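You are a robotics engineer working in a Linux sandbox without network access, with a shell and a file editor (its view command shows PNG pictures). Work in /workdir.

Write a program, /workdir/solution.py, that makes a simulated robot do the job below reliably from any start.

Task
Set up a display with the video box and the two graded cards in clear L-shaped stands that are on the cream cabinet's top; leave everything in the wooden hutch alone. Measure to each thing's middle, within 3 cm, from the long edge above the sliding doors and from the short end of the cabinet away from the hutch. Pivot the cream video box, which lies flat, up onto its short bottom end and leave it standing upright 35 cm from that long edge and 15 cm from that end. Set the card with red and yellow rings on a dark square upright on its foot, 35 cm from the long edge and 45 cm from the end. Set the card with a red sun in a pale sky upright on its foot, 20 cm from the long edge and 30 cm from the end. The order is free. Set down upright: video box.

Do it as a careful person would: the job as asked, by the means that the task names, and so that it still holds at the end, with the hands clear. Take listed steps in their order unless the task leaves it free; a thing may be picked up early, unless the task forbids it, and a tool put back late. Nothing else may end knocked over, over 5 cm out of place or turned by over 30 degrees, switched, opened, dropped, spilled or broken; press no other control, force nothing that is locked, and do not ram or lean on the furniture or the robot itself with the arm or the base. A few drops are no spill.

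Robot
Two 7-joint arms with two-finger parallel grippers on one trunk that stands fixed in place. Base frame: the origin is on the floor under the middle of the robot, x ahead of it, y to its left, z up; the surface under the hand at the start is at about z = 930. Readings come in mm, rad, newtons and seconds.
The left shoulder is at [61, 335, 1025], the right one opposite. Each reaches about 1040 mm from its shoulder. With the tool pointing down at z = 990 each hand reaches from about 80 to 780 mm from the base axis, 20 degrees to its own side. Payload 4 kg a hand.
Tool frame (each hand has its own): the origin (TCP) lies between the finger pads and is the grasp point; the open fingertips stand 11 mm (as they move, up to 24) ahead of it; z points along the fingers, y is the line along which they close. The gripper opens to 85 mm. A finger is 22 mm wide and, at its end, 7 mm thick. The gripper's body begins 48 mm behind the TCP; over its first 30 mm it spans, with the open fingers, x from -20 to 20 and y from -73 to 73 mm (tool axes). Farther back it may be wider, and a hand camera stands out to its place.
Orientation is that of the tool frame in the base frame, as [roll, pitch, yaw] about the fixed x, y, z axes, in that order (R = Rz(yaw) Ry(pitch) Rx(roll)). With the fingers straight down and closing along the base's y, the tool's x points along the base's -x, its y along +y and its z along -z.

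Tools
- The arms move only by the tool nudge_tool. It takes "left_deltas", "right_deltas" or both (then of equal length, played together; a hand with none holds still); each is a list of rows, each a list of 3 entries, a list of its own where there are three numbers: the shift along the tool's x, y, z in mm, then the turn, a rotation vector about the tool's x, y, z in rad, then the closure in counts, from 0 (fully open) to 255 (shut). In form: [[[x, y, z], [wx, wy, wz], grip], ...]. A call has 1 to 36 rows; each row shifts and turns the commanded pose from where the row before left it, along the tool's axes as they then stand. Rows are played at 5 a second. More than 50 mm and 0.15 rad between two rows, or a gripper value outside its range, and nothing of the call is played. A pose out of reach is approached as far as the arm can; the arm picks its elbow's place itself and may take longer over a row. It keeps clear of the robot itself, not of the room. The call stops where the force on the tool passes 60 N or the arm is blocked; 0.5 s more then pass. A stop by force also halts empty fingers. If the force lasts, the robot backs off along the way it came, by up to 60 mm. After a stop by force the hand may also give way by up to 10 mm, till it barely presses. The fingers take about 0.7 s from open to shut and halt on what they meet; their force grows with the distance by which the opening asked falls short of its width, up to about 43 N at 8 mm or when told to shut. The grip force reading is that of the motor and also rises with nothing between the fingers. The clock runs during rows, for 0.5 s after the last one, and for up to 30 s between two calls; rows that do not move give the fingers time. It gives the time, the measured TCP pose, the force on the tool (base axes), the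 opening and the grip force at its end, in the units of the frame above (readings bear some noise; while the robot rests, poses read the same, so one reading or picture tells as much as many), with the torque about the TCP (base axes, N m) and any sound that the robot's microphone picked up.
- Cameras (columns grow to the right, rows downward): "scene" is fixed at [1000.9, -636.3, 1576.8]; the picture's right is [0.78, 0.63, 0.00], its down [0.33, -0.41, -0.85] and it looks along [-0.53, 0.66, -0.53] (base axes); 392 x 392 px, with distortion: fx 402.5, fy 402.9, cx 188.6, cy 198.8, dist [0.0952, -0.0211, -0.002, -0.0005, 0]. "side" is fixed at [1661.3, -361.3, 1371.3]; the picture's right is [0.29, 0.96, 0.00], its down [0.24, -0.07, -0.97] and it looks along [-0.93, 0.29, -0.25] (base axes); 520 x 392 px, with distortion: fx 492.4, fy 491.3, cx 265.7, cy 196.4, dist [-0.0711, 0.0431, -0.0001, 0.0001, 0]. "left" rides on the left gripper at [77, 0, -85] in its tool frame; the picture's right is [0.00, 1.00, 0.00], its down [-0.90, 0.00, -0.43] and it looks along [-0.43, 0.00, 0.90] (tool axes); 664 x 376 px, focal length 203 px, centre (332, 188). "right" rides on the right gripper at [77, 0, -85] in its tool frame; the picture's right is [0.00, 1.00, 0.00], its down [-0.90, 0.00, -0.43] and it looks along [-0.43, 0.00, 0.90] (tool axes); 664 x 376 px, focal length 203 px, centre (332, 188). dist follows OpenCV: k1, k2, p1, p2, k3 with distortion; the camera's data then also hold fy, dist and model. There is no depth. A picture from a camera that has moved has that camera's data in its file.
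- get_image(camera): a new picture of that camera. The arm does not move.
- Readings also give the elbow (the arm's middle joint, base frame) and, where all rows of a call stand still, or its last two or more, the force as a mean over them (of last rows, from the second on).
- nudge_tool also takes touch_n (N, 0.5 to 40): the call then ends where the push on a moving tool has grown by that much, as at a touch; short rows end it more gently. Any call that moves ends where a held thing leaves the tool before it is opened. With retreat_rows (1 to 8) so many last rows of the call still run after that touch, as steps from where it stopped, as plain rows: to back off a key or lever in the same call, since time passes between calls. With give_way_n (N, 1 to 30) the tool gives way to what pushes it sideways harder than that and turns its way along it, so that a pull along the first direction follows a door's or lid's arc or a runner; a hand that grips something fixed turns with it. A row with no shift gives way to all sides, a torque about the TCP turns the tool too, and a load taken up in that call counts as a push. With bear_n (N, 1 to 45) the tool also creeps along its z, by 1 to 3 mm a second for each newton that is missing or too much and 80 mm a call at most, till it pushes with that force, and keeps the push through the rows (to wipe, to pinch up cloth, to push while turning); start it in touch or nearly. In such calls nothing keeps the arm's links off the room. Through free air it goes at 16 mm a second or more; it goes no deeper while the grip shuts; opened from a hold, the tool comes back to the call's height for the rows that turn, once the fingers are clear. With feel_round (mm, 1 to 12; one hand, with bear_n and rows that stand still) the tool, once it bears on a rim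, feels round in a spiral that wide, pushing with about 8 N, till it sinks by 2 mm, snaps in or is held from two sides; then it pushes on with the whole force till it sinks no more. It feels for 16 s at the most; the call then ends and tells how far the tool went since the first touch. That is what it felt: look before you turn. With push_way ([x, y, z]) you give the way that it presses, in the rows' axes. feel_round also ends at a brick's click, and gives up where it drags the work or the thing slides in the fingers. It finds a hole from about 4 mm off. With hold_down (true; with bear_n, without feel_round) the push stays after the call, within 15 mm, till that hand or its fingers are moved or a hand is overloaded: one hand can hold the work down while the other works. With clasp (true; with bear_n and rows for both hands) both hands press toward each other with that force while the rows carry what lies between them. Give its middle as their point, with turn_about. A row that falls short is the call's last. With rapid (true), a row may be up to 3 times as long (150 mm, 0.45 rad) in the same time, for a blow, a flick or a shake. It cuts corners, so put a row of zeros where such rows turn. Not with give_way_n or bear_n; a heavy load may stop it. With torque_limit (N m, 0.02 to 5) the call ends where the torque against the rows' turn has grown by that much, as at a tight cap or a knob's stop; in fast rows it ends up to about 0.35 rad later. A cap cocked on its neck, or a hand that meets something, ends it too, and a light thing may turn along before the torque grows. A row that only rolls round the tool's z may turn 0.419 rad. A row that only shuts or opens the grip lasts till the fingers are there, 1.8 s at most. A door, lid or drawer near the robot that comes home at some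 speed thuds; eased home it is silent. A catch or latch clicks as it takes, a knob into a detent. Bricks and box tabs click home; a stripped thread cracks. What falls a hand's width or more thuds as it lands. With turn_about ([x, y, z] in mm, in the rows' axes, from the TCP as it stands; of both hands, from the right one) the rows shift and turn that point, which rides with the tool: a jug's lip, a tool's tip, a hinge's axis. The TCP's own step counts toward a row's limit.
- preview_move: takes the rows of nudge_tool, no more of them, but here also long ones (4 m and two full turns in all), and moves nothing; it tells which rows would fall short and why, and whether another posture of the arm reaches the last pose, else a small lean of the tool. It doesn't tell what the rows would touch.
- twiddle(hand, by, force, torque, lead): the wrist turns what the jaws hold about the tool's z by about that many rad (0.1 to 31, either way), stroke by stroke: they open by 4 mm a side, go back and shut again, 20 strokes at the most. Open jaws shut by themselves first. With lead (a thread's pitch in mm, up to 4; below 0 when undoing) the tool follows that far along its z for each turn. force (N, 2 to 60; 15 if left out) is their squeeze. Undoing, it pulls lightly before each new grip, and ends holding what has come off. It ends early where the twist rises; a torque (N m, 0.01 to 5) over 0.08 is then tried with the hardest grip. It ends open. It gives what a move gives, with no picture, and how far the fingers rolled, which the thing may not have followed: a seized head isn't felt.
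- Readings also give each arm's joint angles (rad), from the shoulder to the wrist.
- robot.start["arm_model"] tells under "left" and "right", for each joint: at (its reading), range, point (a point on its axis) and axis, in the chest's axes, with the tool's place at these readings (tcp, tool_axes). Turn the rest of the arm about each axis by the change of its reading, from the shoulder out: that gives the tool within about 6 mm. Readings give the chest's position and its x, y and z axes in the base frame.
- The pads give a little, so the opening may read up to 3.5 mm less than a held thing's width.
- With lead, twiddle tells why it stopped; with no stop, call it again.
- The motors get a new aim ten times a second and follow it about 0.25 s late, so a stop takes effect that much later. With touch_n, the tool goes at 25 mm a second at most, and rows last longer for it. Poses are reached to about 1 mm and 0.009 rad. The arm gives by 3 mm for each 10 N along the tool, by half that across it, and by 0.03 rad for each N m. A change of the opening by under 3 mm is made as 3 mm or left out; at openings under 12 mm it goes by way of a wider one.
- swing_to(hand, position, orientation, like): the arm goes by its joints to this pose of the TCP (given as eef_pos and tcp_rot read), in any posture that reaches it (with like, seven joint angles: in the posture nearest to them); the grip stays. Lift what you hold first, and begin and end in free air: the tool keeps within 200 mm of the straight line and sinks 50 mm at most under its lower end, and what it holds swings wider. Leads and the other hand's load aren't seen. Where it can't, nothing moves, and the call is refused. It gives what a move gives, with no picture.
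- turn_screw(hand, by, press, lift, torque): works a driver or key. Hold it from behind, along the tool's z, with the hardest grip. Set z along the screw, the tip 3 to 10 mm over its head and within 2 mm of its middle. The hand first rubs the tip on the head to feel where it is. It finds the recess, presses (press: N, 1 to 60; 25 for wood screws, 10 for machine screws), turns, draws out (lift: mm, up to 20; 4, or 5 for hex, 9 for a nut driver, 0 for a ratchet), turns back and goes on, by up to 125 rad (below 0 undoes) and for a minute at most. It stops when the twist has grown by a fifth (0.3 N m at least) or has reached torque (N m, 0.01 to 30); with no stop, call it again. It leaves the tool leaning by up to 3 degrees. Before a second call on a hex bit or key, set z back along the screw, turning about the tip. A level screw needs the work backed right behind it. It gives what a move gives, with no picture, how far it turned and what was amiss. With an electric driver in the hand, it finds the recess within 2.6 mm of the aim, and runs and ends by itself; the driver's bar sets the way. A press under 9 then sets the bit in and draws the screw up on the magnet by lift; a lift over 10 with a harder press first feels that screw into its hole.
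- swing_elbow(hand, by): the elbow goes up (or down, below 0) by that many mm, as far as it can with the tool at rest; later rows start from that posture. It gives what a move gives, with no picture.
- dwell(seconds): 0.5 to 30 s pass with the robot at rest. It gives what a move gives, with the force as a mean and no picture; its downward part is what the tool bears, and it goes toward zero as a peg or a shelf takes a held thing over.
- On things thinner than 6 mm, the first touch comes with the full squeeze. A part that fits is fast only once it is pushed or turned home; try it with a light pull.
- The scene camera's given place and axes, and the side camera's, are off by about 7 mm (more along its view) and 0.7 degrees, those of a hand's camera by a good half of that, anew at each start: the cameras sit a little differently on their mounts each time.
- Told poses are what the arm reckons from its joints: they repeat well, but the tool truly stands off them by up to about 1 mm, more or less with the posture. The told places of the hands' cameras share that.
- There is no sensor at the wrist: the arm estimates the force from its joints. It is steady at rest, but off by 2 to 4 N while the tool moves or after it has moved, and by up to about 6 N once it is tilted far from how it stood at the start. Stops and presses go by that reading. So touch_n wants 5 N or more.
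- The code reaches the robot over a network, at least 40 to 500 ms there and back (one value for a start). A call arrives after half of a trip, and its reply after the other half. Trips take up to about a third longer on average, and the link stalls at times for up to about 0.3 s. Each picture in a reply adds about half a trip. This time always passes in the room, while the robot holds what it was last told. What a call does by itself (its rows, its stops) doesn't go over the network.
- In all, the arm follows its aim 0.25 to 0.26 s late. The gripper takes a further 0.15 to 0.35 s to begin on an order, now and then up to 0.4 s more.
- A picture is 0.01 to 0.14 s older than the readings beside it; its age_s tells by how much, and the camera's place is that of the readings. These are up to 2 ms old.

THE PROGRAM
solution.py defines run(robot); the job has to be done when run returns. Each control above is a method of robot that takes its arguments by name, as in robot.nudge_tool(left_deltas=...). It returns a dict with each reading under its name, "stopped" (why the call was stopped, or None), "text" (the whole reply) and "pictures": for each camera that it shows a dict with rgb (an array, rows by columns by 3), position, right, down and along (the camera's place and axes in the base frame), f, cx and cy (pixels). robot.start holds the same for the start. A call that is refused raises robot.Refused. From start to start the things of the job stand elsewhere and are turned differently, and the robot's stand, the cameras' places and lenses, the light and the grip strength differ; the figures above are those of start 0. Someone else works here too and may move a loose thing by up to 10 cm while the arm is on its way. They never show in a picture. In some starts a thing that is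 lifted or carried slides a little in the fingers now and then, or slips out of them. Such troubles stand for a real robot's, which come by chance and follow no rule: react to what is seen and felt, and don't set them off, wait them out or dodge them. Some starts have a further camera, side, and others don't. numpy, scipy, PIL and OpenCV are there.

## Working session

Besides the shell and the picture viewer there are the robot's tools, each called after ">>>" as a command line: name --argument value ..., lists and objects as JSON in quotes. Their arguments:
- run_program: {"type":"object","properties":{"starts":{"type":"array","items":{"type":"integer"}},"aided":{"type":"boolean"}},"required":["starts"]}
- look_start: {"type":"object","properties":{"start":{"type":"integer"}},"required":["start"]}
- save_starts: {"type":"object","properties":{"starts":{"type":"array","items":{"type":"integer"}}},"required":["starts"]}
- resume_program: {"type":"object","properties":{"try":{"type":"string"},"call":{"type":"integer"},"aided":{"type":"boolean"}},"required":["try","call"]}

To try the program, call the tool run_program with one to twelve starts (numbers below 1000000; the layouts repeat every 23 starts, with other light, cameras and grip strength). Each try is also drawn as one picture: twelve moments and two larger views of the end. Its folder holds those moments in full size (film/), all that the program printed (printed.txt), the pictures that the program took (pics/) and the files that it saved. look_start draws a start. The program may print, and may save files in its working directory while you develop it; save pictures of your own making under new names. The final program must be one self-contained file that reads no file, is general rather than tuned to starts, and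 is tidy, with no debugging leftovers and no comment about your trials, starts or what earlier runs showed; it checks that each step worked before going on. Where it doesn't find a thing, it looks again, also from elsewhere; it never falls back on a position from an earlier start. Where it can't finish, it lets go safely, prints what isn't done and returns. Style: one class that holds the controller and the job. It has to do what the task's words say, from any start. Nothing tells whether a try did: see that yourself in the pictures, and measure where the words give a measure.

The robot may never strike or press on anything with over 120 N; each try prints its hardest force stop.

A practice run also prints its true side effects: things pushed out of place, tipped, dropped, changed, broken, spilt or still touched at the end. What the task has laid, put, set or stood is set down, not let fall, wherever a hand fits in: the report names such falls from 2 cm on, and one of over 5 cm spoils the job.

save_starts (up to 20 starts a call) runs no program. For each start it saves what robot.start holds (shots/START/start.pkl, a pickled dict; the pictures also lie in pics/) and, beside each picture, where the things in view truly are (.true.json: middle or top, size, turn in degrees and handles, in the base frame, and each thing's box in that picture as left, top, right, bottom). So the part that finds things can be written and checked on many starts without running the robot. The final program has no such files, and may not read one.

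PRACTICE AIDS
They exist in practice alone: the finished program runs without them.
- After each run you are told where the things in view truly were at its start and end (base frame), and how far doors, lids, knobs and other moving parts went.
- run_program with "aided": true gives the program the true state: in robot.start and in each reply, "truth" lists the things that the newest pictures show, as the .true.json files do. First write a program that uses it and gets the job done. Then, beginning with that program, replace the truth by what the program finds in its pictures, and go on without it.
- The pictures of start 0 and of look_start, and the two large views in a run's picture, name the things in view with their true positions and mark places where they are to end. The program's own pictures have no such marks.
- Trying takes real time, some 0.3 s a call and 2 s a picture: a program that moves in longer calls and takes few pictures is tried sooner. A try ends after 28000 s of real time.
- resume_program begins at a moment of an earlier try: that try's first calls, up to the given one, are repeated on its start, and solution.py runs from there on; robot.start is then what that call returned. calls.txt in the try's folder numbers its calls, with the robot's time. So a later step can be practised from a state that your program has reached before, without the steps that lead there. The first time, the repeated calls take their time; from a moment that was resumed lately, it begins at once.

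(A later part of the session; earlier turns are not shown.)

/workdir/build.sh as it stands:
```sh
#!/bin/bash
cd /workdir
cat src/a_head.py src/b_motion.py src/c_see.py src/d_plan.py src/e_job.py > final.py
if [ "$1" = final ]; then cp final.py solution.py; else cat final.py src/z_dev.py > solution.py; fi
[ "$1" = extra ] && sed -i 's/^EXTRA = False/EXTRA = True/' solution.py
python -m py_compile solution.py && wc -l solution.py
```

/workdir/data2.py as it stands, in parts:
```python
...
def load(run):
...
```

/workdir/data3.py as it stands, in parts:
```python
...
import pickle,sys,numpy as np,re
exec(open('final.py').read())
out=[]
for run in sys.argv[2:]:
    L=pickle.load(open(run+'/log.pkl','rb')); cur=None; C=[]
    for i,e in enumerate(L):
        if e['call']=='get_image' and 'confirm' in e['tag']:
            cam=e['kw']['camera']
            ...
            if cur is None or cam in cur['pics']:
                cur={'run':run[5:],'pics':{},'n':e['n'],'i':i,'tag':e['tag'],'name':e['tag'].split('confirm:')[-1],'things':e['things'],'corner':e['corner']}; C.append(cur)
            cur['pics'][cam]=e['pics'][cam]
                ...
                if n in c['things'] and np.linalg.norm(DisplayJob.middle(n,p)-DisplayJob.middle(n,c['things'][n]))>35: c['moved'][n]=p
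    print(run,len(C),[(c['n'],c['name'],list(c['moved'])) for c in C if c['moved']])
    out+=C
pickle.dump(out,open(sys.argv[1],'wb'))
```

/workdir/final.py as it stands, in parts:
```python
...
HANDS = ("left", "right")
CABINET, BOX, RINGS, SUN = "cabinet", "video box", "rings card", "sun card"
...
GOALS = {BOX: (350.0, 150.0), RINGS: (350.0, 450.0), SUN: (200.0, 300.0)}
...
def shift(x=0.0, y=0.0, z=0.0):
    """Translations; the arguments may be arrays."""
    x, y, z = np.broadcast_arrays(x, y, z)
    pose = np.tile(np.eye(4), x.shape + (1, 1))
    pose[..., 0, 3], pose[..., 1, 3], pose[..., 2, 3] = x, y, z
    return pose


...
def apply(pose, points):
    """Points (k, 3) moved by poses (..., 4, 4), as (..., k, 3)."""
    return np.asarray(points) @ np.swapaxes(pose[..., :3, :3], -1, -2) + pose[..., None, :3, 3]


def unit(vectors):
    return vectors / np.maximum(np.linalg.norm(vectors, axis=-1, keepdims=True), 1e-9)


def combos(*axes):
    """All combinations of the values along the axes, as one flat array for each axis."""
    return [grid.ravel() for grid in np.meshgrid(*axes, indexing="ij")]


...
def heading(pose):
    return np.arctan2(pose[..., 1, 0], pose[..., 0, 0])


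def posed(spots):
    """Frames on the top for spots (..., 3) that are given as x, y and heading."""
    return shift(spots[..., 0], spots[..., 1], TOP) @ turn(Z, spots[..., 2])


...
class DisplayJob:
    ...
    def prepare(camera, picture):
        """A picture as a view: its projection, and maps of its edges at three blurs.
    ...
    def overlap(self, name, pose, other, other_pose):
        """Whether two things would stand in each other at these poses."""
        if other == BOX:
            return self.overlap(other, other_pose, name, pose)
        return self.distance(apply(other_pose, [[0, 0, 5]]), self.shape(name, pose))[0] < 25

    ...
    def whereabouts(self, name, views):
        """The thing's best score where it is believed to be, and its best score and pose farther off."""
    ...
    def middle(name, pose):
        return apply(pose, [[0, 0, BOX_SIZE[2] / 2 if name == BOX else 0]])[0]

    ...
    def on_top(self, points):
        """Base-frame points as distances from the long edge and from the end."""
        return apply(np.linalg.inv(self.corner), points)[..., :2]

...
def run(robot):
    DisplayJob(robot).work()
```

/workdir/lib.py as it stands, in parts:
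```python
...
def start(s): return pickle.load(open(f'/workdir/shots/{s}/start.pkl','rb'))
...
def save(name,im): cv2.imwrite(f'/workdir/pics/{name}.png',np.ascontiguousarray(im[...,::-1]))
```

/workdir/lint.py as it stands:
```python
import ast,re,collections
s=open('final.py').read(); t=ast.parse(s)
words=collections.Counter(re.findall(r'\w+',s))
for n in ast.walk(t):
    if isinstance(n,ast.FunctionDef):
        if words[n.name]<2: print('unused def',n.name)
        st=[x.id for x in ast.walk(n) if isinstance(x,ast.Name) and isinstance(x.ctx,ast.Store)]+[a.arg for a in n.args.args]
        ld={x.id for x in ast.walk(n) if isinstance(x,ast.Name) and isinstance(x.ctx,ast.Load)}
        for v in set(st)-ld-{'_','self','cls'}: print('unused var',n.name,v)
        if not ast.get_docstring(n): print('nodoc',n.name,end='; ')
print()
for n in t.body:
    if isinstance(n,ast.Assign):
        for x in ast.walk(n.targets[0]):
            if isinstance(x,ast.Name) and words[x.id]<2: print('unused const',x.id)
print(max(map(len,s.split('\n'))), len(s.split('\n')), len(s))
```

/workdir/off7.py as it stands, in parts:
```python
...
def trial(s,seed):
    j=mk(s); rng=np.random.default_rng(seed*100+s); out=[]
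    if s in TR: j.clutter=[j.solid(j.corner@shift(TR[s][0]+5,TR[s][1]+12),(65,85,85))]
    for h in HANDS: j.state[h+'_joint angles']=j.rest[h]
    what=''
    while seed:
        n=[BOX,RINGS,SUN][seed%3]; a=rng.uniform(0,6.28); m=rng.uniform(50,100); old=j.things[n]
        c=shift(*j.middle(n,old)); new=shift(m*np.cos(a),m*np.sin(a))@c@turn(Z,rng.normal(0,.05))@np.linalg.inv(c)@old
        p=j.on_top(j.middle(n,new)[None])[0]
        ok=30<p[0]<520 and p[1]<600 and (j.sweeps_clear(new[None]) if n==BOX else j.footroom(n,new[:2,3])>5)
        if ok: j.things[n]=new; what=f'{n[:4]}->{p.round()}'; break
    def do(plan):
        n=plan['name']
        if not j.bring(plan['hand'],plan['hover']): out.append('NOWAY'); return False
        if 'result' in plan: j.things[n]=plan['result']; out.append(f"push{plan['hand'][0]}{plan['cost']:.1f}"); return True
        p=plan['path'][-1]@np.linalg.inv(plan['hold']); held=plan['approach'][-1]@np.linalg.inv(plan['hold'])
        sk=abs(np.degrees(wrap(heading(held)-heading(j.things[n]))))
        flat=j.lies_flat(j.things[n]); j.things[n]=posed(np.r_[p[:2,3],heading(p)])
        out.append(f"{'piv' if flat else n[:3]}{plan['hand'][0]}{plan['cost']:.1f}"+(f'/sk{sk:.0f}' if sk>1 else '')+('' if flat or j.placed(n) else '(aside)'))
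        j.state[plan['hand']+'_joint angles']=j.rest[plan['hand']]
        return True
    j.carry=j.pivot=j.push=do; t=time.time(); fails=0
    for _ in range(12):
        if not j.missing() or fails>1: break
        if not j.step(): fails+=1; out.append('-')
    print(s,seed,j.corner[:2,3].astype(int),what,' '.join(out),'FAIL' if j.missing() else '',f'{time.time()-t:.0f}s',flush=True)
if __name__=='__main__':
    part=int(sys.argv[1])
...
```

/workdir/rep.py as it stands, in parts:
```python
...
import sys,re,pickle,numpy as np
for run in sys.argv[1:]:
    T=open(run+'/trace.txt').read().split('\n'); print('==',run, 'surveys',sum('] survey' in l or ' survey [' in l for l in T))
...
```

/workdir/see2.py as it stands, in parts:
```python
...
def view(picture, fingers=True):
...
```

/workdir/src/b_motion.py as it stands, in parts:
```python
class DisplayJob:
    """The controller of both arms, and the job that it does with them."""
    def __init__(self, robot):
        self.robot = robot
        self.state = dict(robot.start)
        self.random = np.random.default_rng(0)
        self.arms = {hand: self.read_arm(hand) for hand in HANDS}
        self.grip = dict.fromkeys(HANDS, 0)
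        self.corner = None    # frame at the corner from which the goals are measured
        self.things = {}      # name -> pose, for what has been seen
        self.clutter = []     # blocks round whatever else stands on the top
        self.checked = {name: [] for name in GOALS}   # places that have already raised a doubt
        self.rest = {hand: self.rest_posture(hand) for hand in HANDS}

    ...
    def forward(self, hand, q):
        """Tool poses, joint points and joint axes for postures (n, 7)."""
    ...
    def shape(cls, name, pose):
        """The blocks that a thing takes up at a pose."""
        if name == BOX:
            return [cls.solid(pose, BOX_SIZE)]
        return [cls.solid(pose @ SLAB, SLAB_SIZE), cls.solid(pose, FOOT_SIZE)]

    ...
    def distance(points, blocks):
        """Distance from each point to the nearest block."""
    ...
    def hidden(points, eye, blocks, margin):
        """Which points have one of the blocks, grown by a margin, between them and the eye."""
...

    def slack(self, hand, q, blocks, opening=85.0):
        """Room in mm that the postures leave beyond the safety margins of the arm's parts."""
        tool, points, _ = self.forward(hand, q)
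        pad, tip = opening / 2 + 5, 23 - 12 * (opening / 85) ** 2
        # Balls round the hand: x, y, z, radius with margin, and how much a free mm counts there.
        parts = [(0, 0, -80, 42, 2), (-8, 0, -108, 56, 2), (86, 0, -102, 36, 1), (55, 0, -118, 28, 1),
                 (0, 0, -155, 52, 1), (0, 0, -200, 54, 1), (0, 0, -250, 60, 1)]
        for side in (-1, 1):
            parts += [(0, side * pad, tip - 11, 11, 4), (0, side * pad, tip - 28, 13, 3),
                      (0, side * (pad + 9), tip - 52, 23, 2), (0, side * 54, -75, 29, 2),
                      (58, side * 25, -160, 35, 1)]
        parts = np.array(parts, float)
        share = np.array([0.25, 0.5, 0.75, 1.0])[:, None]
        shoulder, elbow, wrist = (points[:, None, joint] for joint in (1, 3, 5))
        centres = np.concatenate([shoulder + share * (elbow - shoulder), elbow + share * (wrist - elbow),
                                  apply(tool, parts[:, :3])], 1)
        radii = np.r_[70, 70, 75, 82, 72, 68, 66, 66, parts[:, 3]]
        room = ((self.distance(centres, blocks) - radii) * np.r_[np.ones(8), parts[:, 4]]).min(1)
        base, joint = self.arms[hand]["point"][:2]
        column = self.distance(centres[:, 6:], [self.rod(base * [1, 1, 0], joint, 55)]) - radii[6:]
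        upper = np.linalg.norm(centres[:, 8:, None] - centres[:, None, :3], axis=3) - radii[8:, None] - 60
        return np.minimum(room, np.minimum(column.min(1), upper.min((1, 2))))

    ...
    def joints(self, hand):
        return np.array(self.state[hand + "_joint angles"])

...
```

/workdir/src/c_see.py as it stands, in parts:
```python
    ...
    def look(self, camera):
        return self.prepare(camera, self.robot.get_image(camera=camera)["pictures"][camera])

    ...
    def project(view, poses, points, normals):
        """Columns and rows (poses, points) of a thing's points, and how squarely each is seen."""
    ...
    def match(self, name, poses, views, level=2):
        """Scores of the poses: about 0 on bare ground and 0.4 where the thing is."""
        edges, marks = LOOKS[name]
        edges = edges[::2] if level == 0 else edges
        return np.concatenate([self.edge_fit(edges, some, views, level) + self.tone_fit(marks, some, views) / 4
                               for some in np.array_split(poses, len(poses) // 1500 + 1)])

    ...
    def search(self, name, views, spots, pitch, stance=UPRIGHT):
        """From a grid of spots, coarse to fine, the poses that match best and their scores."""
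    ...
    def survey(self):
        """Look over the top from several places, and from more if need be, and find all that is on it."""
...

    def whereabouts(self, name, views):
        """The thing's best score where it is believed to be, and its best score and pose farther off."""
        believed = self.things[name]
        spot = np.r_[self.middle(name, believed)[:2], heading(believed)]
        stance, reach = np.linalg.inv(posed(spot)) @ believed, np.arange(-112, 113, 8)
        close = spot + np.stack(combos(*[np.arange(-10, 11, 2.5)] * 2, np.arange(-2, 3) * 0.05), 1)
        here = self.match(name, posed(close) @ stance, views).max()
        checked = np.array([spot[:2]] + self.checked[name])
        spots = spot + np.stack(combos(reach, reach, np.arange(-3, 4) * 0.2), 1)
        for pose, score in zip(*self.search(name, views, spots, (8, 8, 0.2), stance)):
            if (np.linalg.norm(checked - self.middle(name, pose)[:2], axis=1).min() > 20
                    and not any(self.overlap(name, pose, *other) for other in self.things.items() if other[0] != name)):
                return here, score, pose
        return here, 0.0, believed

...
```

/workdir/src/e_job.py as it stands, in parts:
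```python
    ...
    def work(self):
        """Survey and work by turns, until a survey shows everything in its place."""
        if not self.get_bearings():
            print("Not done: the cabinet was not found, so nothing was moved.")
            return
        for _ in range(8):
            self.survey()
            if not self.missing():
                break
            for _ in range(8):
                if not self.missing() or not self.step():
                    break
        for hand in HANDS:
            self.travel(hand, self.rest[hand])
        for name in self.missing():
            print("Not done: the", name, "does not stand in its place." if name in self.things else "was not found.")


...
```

View /workdir/pics/fa.png

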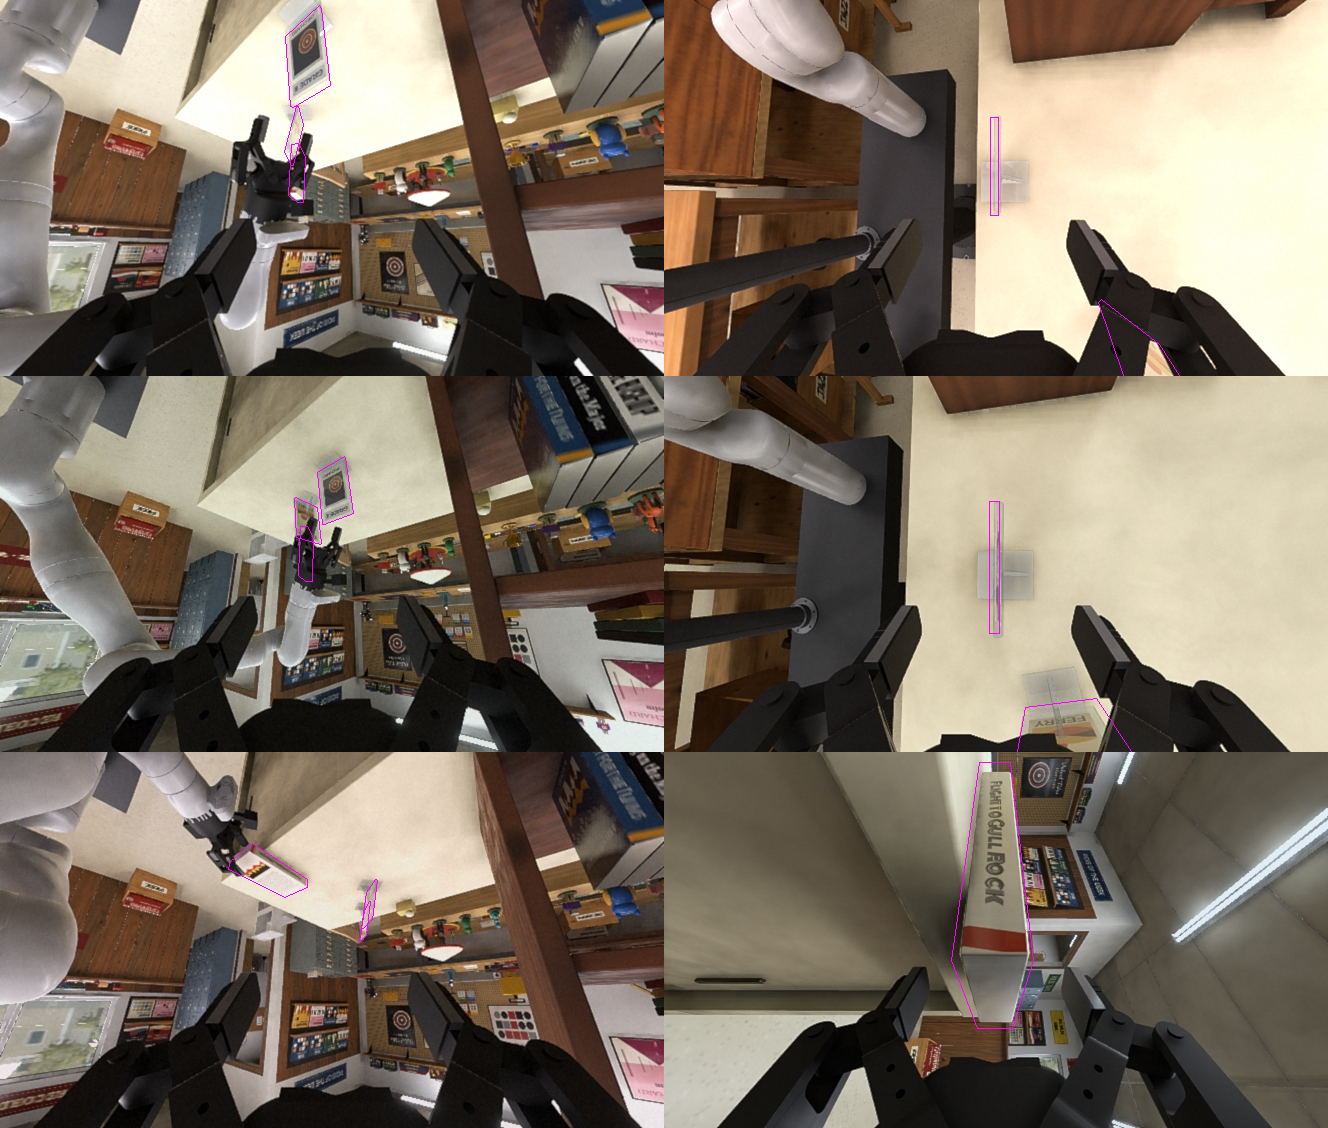

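```bash
cd /workdir && rm c1.pkl && mkdir -p cdata && python - <<'E'
s=open('data3.py').read()
s=s.replace("cur=None; C=[]","cur=None; C=[]; state={}")
s=s.replace("        if e['call']=='get_image' and 'confirm'","        state.update({k:v for k,v in e.get('state',{}).items() if 'joint' in k or 'grip_w' in k})\n        if e['call']=='get_image' and 'confirm'")
s=s.replace("'corner':e['corner']}","'corner':e['corner'],'state':dict(state)}")
s=s.replace("    out+=C\npickle.dump(out,open(sys.argv[1],'wb'))","    pickle.dump(C,open('cdata/'+run[5:]+'.pkl','wb'))")
s=s.replace("sys.argv[2:]","sys.argv[1:]").replace("    print(run,","    0 and print(run,")
open('data3.py','w').write(s)
def sub(p,old,new):
    s=open(p).read(); assert s.count(old)==1,(p,old); open(p,'w').write(s.replace(old,new))
p='src/b_motion.py'
sub(p,'''    def slack(self, hand, q, blocks, opening=85.0):
        """Room in mm that the postures leave beyond the safety margins of the arm's parts."""
        tool, points, _ = self.forward(hand, q)
        pad, tip = opening / 2 + 5, 23 - 12 * (opening / 85) ** 2
        # Balls round the hand: x, y, z, radius with margin, and how much a free mm counts there.
''','''    def balls(self, hand, q, opening=85.0):
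        """Balls round the arm (8) and the hand: centres for each posture, radii, and the worth of a free mm."""
        tool, points, _ = self.forward(hand, q)
        pad, tip = opening / 2 + 5, 23 - 12 * (opening / 85) ** 2
''')
sub(p,'''        radii = np.r_[70, 70, 75, 82, 72, 68, 66, 66, parts[:, 3]]
        room = ((self.distance(centres, blocks) - radii) * np.r_[np.ones(8), parts[:, 4]]).min(1)
''','''        return centres, np.r_[70, 70, 75, 82, 72, 68, 66, 66, parts[:, 3]], np.r_[np.ones(8), parts[:, 4]]

    def slack(self, hand, q, blocks, opening=85.0):
        """Room in mm that the postures leave between the balls round the arm and all else."""
        centres, radii, worth = self.balls(hand, q, opening)
        room = ((self.distance(centres, blocks) - radii) * worth).min(1)
''')
E
./build.sh; python data3.py runs/011_* runs/012_* runs/013_* runs/014_*
cat > t18.py <<'E'
exec(open('final.py').read())
import pickle,sys,glob,time
from lib import start
class R: pass
r=R(); r.start=start(0); j=DisplayJob(r)
def masked(hand,view,name,mode):
    if mode==0: return view
    other=HANDS[1-HANDS.index(hand)]
    centres,radii,_=j.balls(other,j.joints(other)[None])
    blocks=[(shift(*c),np.zeros(3),rr*0.8-6) for c,rr in zip(centres[0],radii)]
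    blocks+=[j.shape(n,p)[0] for n,p in j.things.items() if n!=name]
    rows,columns=np.indices(view["maps"][0].shape[:2])[:,2::4,2::4]
    rays=unit(np.dstack([columns,rows,np.ones(rows.shape)])@np.linalg.inv(view["matrix"]).T)
    reach=np.linalg.norm(j.middle(name,j.things[name])-view["place"])+(0 if mode==1 else 1000)
    clear=~j.hidden(view["place"]+reach*rays,view["place"],blocks,6)
    clear=np.float32(clear.repeat(4,0).repeat(4,1))
    return {**view,"maps":[np.dstack([m[...,:3],m[...,3]*clear]) for m in view["maps"]]}
if __name__=='__main__':
  part=int(sys.argv[1]); out=[]; rng=np.random.default_rng(part)
  for f in sorted(glob.glob('cdata/*.pkl'))[part::2]:
    C=pickle.load(open(f,'rb'))
    for k,c in enumerate(C):
        last=k+1==len(C) or C[k+1]['n']-c['n']>25
        if not (last or c['moved'] or k%5==0): continue
        j.corner=c['corner']; j.state.update(c['state']); V={h:j.prepare(h,c['pics'][h]) for h in HANDS}
        for name in c['things']:
            cases=[('real' if name in c['moved'] else 'still',dict(c['things']))]
            if not c['moved'] and (name==c['name'] or rng.random()<.5):
                for _ in range(20):
                    a=rng.uniform(0,6.28); m=rng.uniform(50,100); new=shift(m*np.cos(a),m*np.sin(a))@c['things'][name]
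                    j.things=dict(c['things']); p=j.on_top(j.middle(name,new)[None])[0]
                    if 30<p[0]<520 and p[1]<600 and not any(j.overlap(name,new,*o) for o in j.things.items() if o[0]!=name):
                        cases.append(('fake',{**c['things'],name:new})); break
            for kind,things in cases:
                j.things=things; res=[]
                for mode in (0,1,2):
                    W=[masked(h,V[h],name,mode) for h in HANDS]
                    here,els,pose=j.whereabouts(name,W)
                    true=c['moved'].get(name,c['things'][name])
                    res.append((here,els,np.linalg.norm(j.middle(name,pose)-j.middle(name,true))))
                out.append(dict(run=c['run'],n=c['n'],target=name==c['name'],name=name,kind=kind,res=res))
    pickle.dump(out,open(f'r{part}.pkl','wb'))
E
export OMP_NUM_THREADS=1 OPENBLAS_NUM_THREADS=1; rm r0.pkl r1.pkl; time (python t18.py 0 & python t18.py 1; wait)
```

```text
1165 solution.py
Still running in the background as job /tmp/bash_jobs.1000/665a2673cf50 (pid 5482).
```

```bash
cd /workdir && grep -n -B3 -A8 refused runs/014_start242/trace.txt | grep -v whereab | cut -c1-200; python - <<'E'
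import pickle,numpy as np
L=pickle.load(open('runs/014_start242/log.pkl','rb'))
ns=[e['n'] for e in L]
gaps=[i for i in range(1,len(L)) if ns[i]-ns[i-1]>1]
for i in gaps:
    for e in L[i-2:i+1]: print(e['n'],e['call'],e['tag'],e.get('kw'), {k:v for k,v in e['state'].items() if 'joint' in k or 'eef' in k})
E
```

```text
6-[77s #33] survey [] -> None (428s)
7-        corner [ 299.9 -295. ] 0.0 {'video box': ([362.0, -117.0, 943.0], -90, 'flat'), 'rings card': ([522.0, 190.0, 930.0], 6, ''), 'sun card': ([716.0, 6.0, 930.0], -20, '')} [([806.0, 469.0], [1
8-[77s #33] plan_pivot [] -> right cost 4.09 (5s)
9:   refused swing_to it found no way there; nothing moved
10:   refused swing_to it found no way there; nothing moved
11:   refused swing_to it found no way there; nothing moved
12:   refused swing_to it found no way there; nothing moved
13-[118s #41] pivot ['right', 'video box'] -> False p=[213.2, 27.4, 1522.0] F=[-1.6, -1.0, 0.1] w=85.2 g=0.1 (128s)
14-[172s #67]   find_cabinet [] -> None (5s)
15-[172s #67] survey [] -> None (236s)
16-        corner [ 302.1 -295. ] 0.0 {'video box': ([362.0, -117.0, 943.0], -89, 'flat'), 'rings card': ([522.0, 192.0, 930.0], 8, ''), 'sun card': ([716.0, 6.0, 930.0], -20, '')} [([806.0, 474.0], [
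17-[172s #67] plan_pivot [] -> right cost 3.73 (1s)
36 swing_to /pivot:video box {'hand': 'right', 'position': [213.90817890084642, -99.45364004572593, 1392.131551216396], 'orientation': [2.397162357332754, 0.7297672545872267, -2.9700781504040754], 'like': [1.162325778141637, -0.5957425016498296, 0.12380163945239714, 1.519819943762191, -0.009308399286332814, 1.2255480654470994, 2.585183498619302]} {'left_eef_pos': [260.9, 259.9, 1298.5], 'left_joint angles': [1.295, -0.813, 0.127, 1.714, 0.466, 1.477, 2.763], 'right_eef_pos': [213.9, -98.7, 1392.3], 'right_joint angles': [1.159, -0.592, 0.124, 1.517, -0.012, 1.229, 2.585]}
37 swing_to /pivot:video box {'hand': 'right', 'position': [212.81285404379668, 27.755622329391826, 1521.1207923461536], 'orientation': [1.8406606867229476, 0.37763603603114193, 3.0043345958111303], 'like': [1.0206515562832739, -0.37948500329965906, 0.11860327890479427, 1.3306398875243823, -0.4866167985726656, 0.9670961308941987, 2.4093669972386036]} {'left_eef_pos': [260.8, 259.8, 1298.5], 'left_joint angles': [1.295, -0.813, 0.127, 1.714, 0.466, 1.477, 2.763], 'right_eef_pos': [213.2, 27.4, 1522.0], 'right_joint angles': [1.037, -0.38, 0.127, 1.33, -0.476, 0.965, 2.403]}
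42 swing_to /survey: {'hand': 'right', 'position': [216.32025240825575, -99.72124443099472, 1393.1176525006772], 'orientation': [2.393915616523242, 0.7335130184553837, -2.974457042452287], 'like': [1.163397135393284, -0.5955601330461692, 0.1284496286526161, 1.5198917139340378, -0.007809772694624573, 1.2208649389066843, 2.5885138023851093]} {'left_eef_pos': [260.8, 260.0, 1298.5], 'left_joint angles': [1.295, -0.813, 0.127, 1.714, 0.466, 1.477, 2.763], 'right_eef_pos': [216.6, -100.1, 1393.3], 'right_joint angles': [1.166, -0.597, 0.129, 1.52, -0.005, 1.22, 2.587]}
```

```bash
cd /workdir && cat > t19.py <<'E'
import pickle,numpy as np
O=pickle.load(open('r0.pkl','rb'))+pickle.load(open('r1.pkl','rb'))
print(len(O))
for mode in range(len(O[0]['res'])):
    print('mode',mode)
    for tgt in (True,False):
        S=np.array([o['res'][mode] for o in O if o['target']==tgt and o['kind']=='still'])
        F=np.array([o['res'][mode] for o in O if o['target']==tgt and o['kind']!='still'])
        line=f"  target={tgt} n={len(S)}/{len(F)} here(still) pct {np.percentile(S[:,0],[0,1,5,50]).round(2)}"
        for gap,floor in ((.1,.18),(.1,.22),(.1,.26),(.14,.22),(.18,.26)):
            al=lambda A:(A[:,1]>np.maximum(A[:,0]+gap,floor))|(tgt&(A[:,0]<.09))
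            line+=f" | {gap},{floor}: FA {al(S).sum()} miss {(~al(F)).sum()}"
        print(line)
for o in O:
    if o['kind']=='real': print(o['run'],o['name'],o['target'],np.round(o['res'],2).tolist())
print()
for o in O:
    if o['kind']=='still' and any(r[1]>max(r[0]+.1,.18) for r in o['res'][1:]): print(o['run'],o['n'],o['name'],o['target'],np.round(o['res'],2)[:,:2].tolist())
E
python t19.py
```

```text
817
mode 0
  target=True n=160/166 here(still) pct [0.11 0.15 0.2  0.39] | 0.1,0.18: FA 0 miss 3 | 0.1,0.22: FA 0 miss 4 | 0.1,0.26: FA 0 miss 5 | 0.14,0.22: FA 0 miss 6 | 0.18,0.26: FA 0 miss 12
  target=False n=335/156 here(still) pct [0.02 0.05 0.09 0.38] | 0.1,0.18: FA 24 miss 10 | 0.1,0.22: FA 12 miss 21 | 0.1,0.26: FA 1 miss 42 | 0.14,0.22: FA 8 miss 27 | 0.18,0.26: FA 1 miss 46
mode 1
  target=True n=160/166 here(still) pct [0.19 0.2  0.24 0.4 ] | 0.1,0.18: FA 1 miss 4 | 0.1,0.22: FA 1 miss 5 | 0.1,0.26: FA 1 miss 6 | 0.14,0.22: FA 0 miss 8 | 0.18,0.26: FA 0 miss 10
  target=False n=335/156 here(still) pct [0.   0.   0.03 0.38] | 0.1,0.18: FA 8 miss 14 | 0.1,0.22: FA 4 miss 25 | 0.1,0.26: FA 3 miss 39 | 0.14,0.22: FA 3 miss 28 | 0.18,0.26: FA 1 miss 44
mode 2
  target=True n=160/166 here(still) pct [0.19 0.2  0.24 0.4 ] | 0.1,0.18: FA 1 miss 4 | 0.1,0.22: FA 1 miss 5 | 0.1,0.26: FA 1 miss 6 | 0.14,0.22: FA 0 miss 8 | 0.18,0.26: FA 0 miss 10
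  target=False n=335/156 here(still) pct [0.   0.   0.03 0.38] | 0.1,0.18: FA 8 miss 14 | 0.1,0.22: FA 4 miss 24 | 0.1,0.26: FA 3 miss 39 | 0.14,0.22: FA 3 miss 28 | 0.18,0.26: FA 1 miss 44
011_start10 video box True [[0.38, 0.34, 181.33], [0.42, 0.36, 130.31], [0.42, 0.36, 130.31]]
011_start14 video box True [[0.37, 0.27, 202.31], [0.37, 0.27, 139.9], [0.37, 0.27, 139.9]]
011_start14 rings card True [[0.05, 0.44, 0.82], [0.05, 0.44, 0.82], [0.05, 0.44, 0.82]]
013_start134 rings card False [[0.14, 0.35, 25.22], [0.18, 0.36, 25.16], [0.18, 0.36, 25.16]]
013_start136 rings card False [[0.01, 0.49, 4.49], [0.01, 0.49, 4.49], [0.01, 0.49, 4.49]]
014_start238 video box True [[0.04, 0.36, 4.83], [0.04, 0.36, 4.83], [0.04, 0.36, 4.83]]
014_start238 video box True [[0.42, 0.27, 53.01], [0.42, 0.27, 53.01], [0.42, 0.26, 67.69]]
014_start240 rings card True [[0.06, 0.4, 1.73], [0.06, 0.4, 1.73], [0.06, 0.4, 1.73]]
011_start13 video box True [[0.04, 0.36, 3.19], [0.04, 0.36, 3.19], [0.04, 0.36, 3.19]]
014_start234 sun card True [[0.06, 0.36, 11.15], [0.08, 0.36, 11.15], [0.08, 0.36, 11.15]]
014_start237 sun card True [[-0.06, 0.38, 1.74], [-0.05, 0.38, 1.74], [-0.05, 0.38, 1.74]]
014_start241 sun card False [[-0.0, 0.34, 7.62], [-0.0, 0.34, 7.62], [-0.0, 0.34, 7.62]]

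011_start18 82 video box True [[0.25, 0.35], [0.28, 0.38], [0.28, 0.38]]
014_start232 114 video box False [[0.07, 0.22], [0.0, 0.19], [0.0, 0.19]]
014_start235 268 video box False [[0.14, 0.19], [0.04, 0.21], [0.04, 0.21]]
012_start29 110 video box False [[0.21, 0.22], [0.09, 0.19], [0.09, 0.19]]
012_start29 110 sun card False [[0.26, 0.5], [0.26, 0.5], [0.28, 0.5]]
013_start137 36 rings card False [[0.23, 0.19], [0.05, 0.19], [0.05, 0.19]]
014_start231 83 video box False [[0.26, 0.23], [0.11, 0.27], [0.11, 0.27]]
014_start237 139 video box False [[0.14, 0.24], [0.09, 0.24], [0.09, 0.24]]
014_start237 181 video box False [[0.16, 0.22], [0.15, 0.26], [0.15, 0.26]]
```

```bash
cd /workdir && python - <<'E'
def sub(p,old,new):
    s=open(p).read(); assert s.count(old)==1,(p,old); open(p,'w').write(s.replace(old,new))
p='src/c_see.py'; s=open(p).read()
old=s[s.index('    def whereabouts(self, name, views):'):]
new='''    def unobstructed(self, hand, view, name):
        """A hand's view without the parts in which the other arm or another thing is in front of this thing."""
        other = HANDS[1 - HANDS.index(hand)]
        centres, radii, _ = self.balls(other, self.joints(other)[None])
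        blocks = [(shift(*centre), np.zeros(3), 0.8 * radius - 6) for centre, radius in zip(centres[0], radii)]
        blocks += [self.shape(thing, pose)[0] for thing, pose in self.things.items() if thing != name]
        height, width = view["maps"][0].shape[:2]
        rows, columns = np.mgrid[2:height:4, 2:width:4]
        rays = unit(np.dstack([columns, rows, np.ones(rows.shape)]) @ np.linalg.inv(view["matrix"]).T)
        reach = np.linalg.norm(self.middle(name, self.things[name]) - view["place"])
        clear = ~self.hidden(view["place"] + reach * rays, view["place"], blocks, 6)
        clear = cv2.resize(np.float32(clear), (width, height), interpolation=cv2.INTER_NEAREST)
        return {**view, "maps": [np.dstack([layers[..., :3], layers[..., 3] * clear]) for layers in view["maps"]]}

    def whereabouts(self, name, views):
        """The thing's best score where it is believed to be, and its best score and pose farther off."""
        believed = self.things[name]
        spot = np.r_[self.middle(name, believed)[:2], heading(believed)]
        stance, reach = np.linalg.inv(posed(spot)) @ believed, np.arange(-112, 113, 8)
        close = spot + np.stack(combos(*[np.arange(-10, 11, 2.5)] * 2, np.arange(-2, 3) * 0.05), 1)
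        here = self.match(name, posed(close) @ stance, views).max()
        spots = spot + np.stack(combos(reach, reach, np.arange(-3, 4) * 0.2), 1)
        for pose, score in zip(*self.search(name, views, spots, (8, 8, 0.2), stance)):
            if (np.linalg.norm(self.middle(name, pose)[:2] - spot[:2]) > 20
                    and not any(self.overlap(name, pose, *other) for other in self.things.items() if other[0] != name)):
                return here, score, pose
        return here, 0.0, believed

    def confirm(self, target):
        """Look from both hands: is the target where it is believed to be, and has nothing gone elsewhere?

        A doubt leads to a new survey. Each further doubt about the same thing needs clearer signs,
        so that a mere likeness in the pictures cannot hold up the job.
        """
        views, unchanged = {hand: self.look(hand) for hand in HANDS}, True
        for name in self.things:
            here, elsewhere, pose = self.whereabouts(name, [self.unobstructed(*view, name) for view in views.items()])
            allowance = 0.04 * self.doubts[name]
            moved = elsewhere > max(here + 0.1, 0.2 + allowance)
            if moved:
                self.clutter = self.clutter + self.shape(name, pose)   # kept off until the next survey
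            if moved or (name == target and here < 0.12 - allowance):
                self.doubts[name] += 1
                unchanged = False
        return unchanged

'''
open(p,'w').write(s.replace(old,new))
sub('src/b_motion.py','''        self.checked = {name: [] for name in GOALS}   # places that have already raised a doubt
''','''        self.doubts = dict.fromkeys(GOALS, 0)   # how often each thing has seemed to be out of place
''')
sub('src/e_job.py','''        for _ in range(8):
            self.survey()''','''        for _ in range(12):
            self.survey()''')
E
./build.sh; python lint.py | tail -1; tail -c 300 src/c_see.py | cat -A | tail -4; cat > t20.py <<'E'
exec(open('final.py').read())
import pickle,sys,glob,time
from lib import start
class R: pass
r=R(); r.start=start(0); j=DisplayJob(r)
for f in sorted(glob.glob('cdata/*.pkl'))[int(sys.argv[1])::2]:
    C=pickle.load(open(f,'rb')); j.doubts=dict.fromkeys(GOALS,0); out=[]
    for c in C:
        j.corner=c['corner']; j.state.update(c['state']); j.things=c['things']; j.look=lambda h:j.prepare(h,c['pics'][h])
        d=dict(j.doubts); ok=j.confirm(c['name'])
        if not ok or c['moved']: out.append((c['n'],c['name'][:3],[n[:3] for n in d if d[n]!=j.doubts[n]],[n[:3] for n in c['moved']]))
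    print(f[6:-4],out,flush=True)
E
export OMP_NUM_THREADS=1 OPENBLAS_NUM_THREADS=1; time (python t20.py 0 >o0.txt & python t20.py 1 >o1.txt; wait); sort o0.txt o1.txt | grep -v '\[\]$'
```

```text
1184 solution.py
120 1087 58548
                self.doubts[name] += 1$
                unchanged = False$
        return unchanged$
$
Still running in the background as job /tmp/bash_jobs.1000/a83d43d86715 (pid 5615).
```

```bash
cd /workdir && cat /tmp/bash_jobs.1000/a83d43d86715/stdout /tmp/bash_jobs.1000/a83d43d86715/stderr | tail -40
```

```text
1184 solution.py
120 1087 58548
                self.doubts[name] += 1$
                unchanged = False$
        return unchanged$
$
011_start10 [(46, 'vid', [], ['vid'])]
011_start13 [(46, 'vid', ['vid'], ['vid'])]
011_start14 [(53, 'vid', [], ['vid']), (124, 'rin', ['rin'], ['rin'])]
011_start18 [(82, 'vid', ['vid'], []), (136, 'vid', ['vid'], [])]
012_start29 [(86, 'sun', ['rin'], []), (90, 'sun', ['rin'], []), (101, 'sun', ['vid'], []), (110, 'rin', ['sun'], [])]
013_start118 [(67, 'vid', ['vid'], [])]
013_start134 [(95, 'sun', ['rin'], ['rin'])]
013_start136 [(39, 'vid', ['rin'], ['rin'])]
014_start231 [(83, 'sun', ['vid'], [])]
014_start234 [(79, 'sun', ['sun'], ['sun'])]
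014_start235 [(93, 'rin', ['vid'], [])]
014_start237 [(78, 'sun', ['sun'], ['sun']), (135, 'rin', ['vid'], []), (139, 'rin', ['vid'], [])]
014_start238 [(43, 'vid', ['vid'], ['vid']), (90, 'vid', [], ['vid'])]
014_start240 [(99, 'rin', ['rin'], ['rin'])]
014_start241 [(39, 'vid', ['sun'], ['sun']), (115, 'sun', ['vid'], []), (122, 'sun', ['vid'], [])]
014_start243 [(102, 'sun', ['vid'], [])]

real	11m31.995s
user	18m2.344s
sys	0m48.401s
```

```bash
cd /workdir && sed -i 's/max(here + 0.1, 0.2 + allowance)/max(here + 0.1, 0.23 + allowance)/' src/c_see.py && ./build.sh && cat > t21.py <<'E'
exec(open('final.py').read())
import pickle
from lib import start,save,project
class R: pass
r=R(); r.start=start(0); j=DisplayJob(r); rows=[]
for run,n in (('011_start18',82),('011_start18',136),('013_start118',67)):
    c=[c for c in pickle.load(open(f'cdata/{run}.pkl','rb')) if c['n']==n][0]
    j.corner=c['corner']; j.state.update(c['state']); j.things=c['things']
    V=[j.unobstructed(h,j.prepare(h,c['pics'][h]),BOX) for h in HANDS]
    here,els,pose=j.whereabouts(BOX,V); print(run,c['tag'],round(here,2),round(els,2),j.middle(BOX,pose).round(),j.middle(BOX,j.things[BOX]).round())
    ims=[]
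    for h,v in zip(HANDS,V):
        p=c['pics'][h]; im=np.uint8(p['rgb']*(0.6+0.4*v['maps'][0][...,3:]))
        for ps,col in ((j.things[BOX],(255,0,255)),(pose,(0,255,0))):
            f,half,_=DisplayJob.shape(BOX,ps)[0]
            P=apply(f,np.stack(combos([-1,1],[-1,1],[-1,1]),1)*half)
            if ((P-p['position'])@p['along']).min()>10:
                cv2.polylines(im,[cv2.convexHull(np.int32(project(p,P)))],True,col,1)
        ims.append(im)
    rows.append(np.hstack(ims))
save('fa',np.vstack(rows))
E
python t21.py
```

```text
1184 solution.py
011_start18 /carry:video box/confirm:video box 0.28 0.38 [ 517. -131. 1025.] [ 511. -163. 1025.]
011_start18 /carry:video box/confirm:video box 0.27 0.39 [ 581. -163. 1025.] [ 506. -161. 1025.]
013_start118 /carry:video box/confirm:video box 0.23 0.34 [ 536. -117. 1025.] [ 466. -112. 1025.]
```

View /workdir/pics/fa.png

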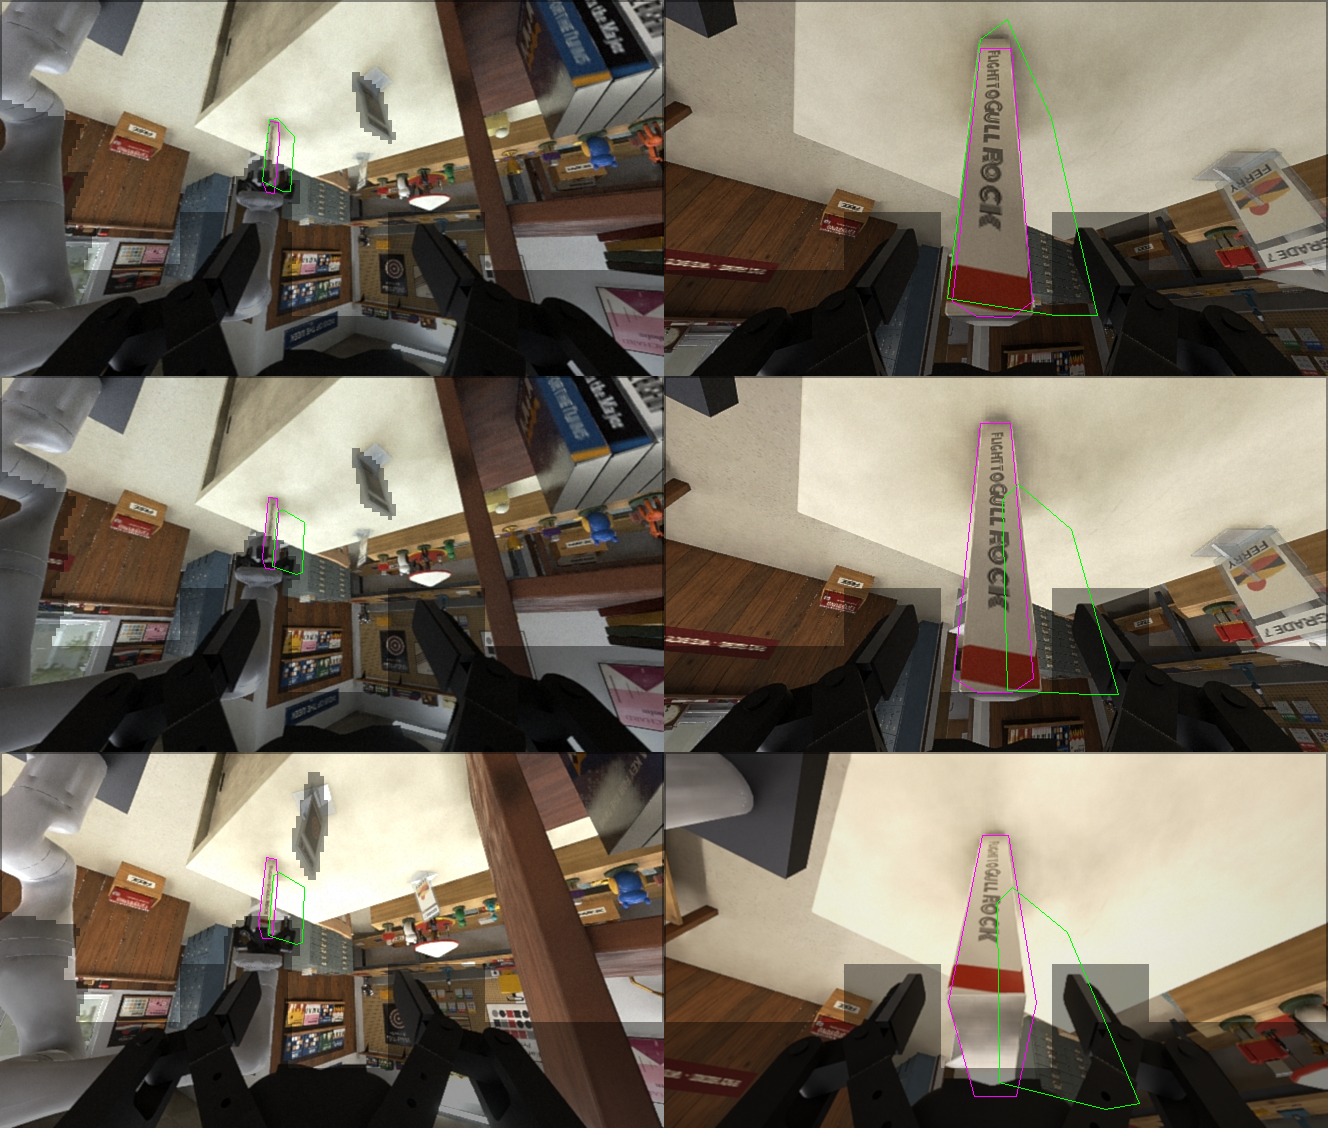

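```bash
cd /workdir && sed -i 's/max(here + 0.1, 0.23 + allowance)/max(here + 0.12, 0.23) + allowance/' src/c_see.py && ./build.sh && grep -n 'allowance' final.py
```

```text
1184 solution.py
730:            allowance = 0.04 * self.doubts[name]
731:            moved = elsewhere > max(here + 0.12, 0.23) + allowance
734:            if moved or (name == target and here < 0.12 - allowance):
```

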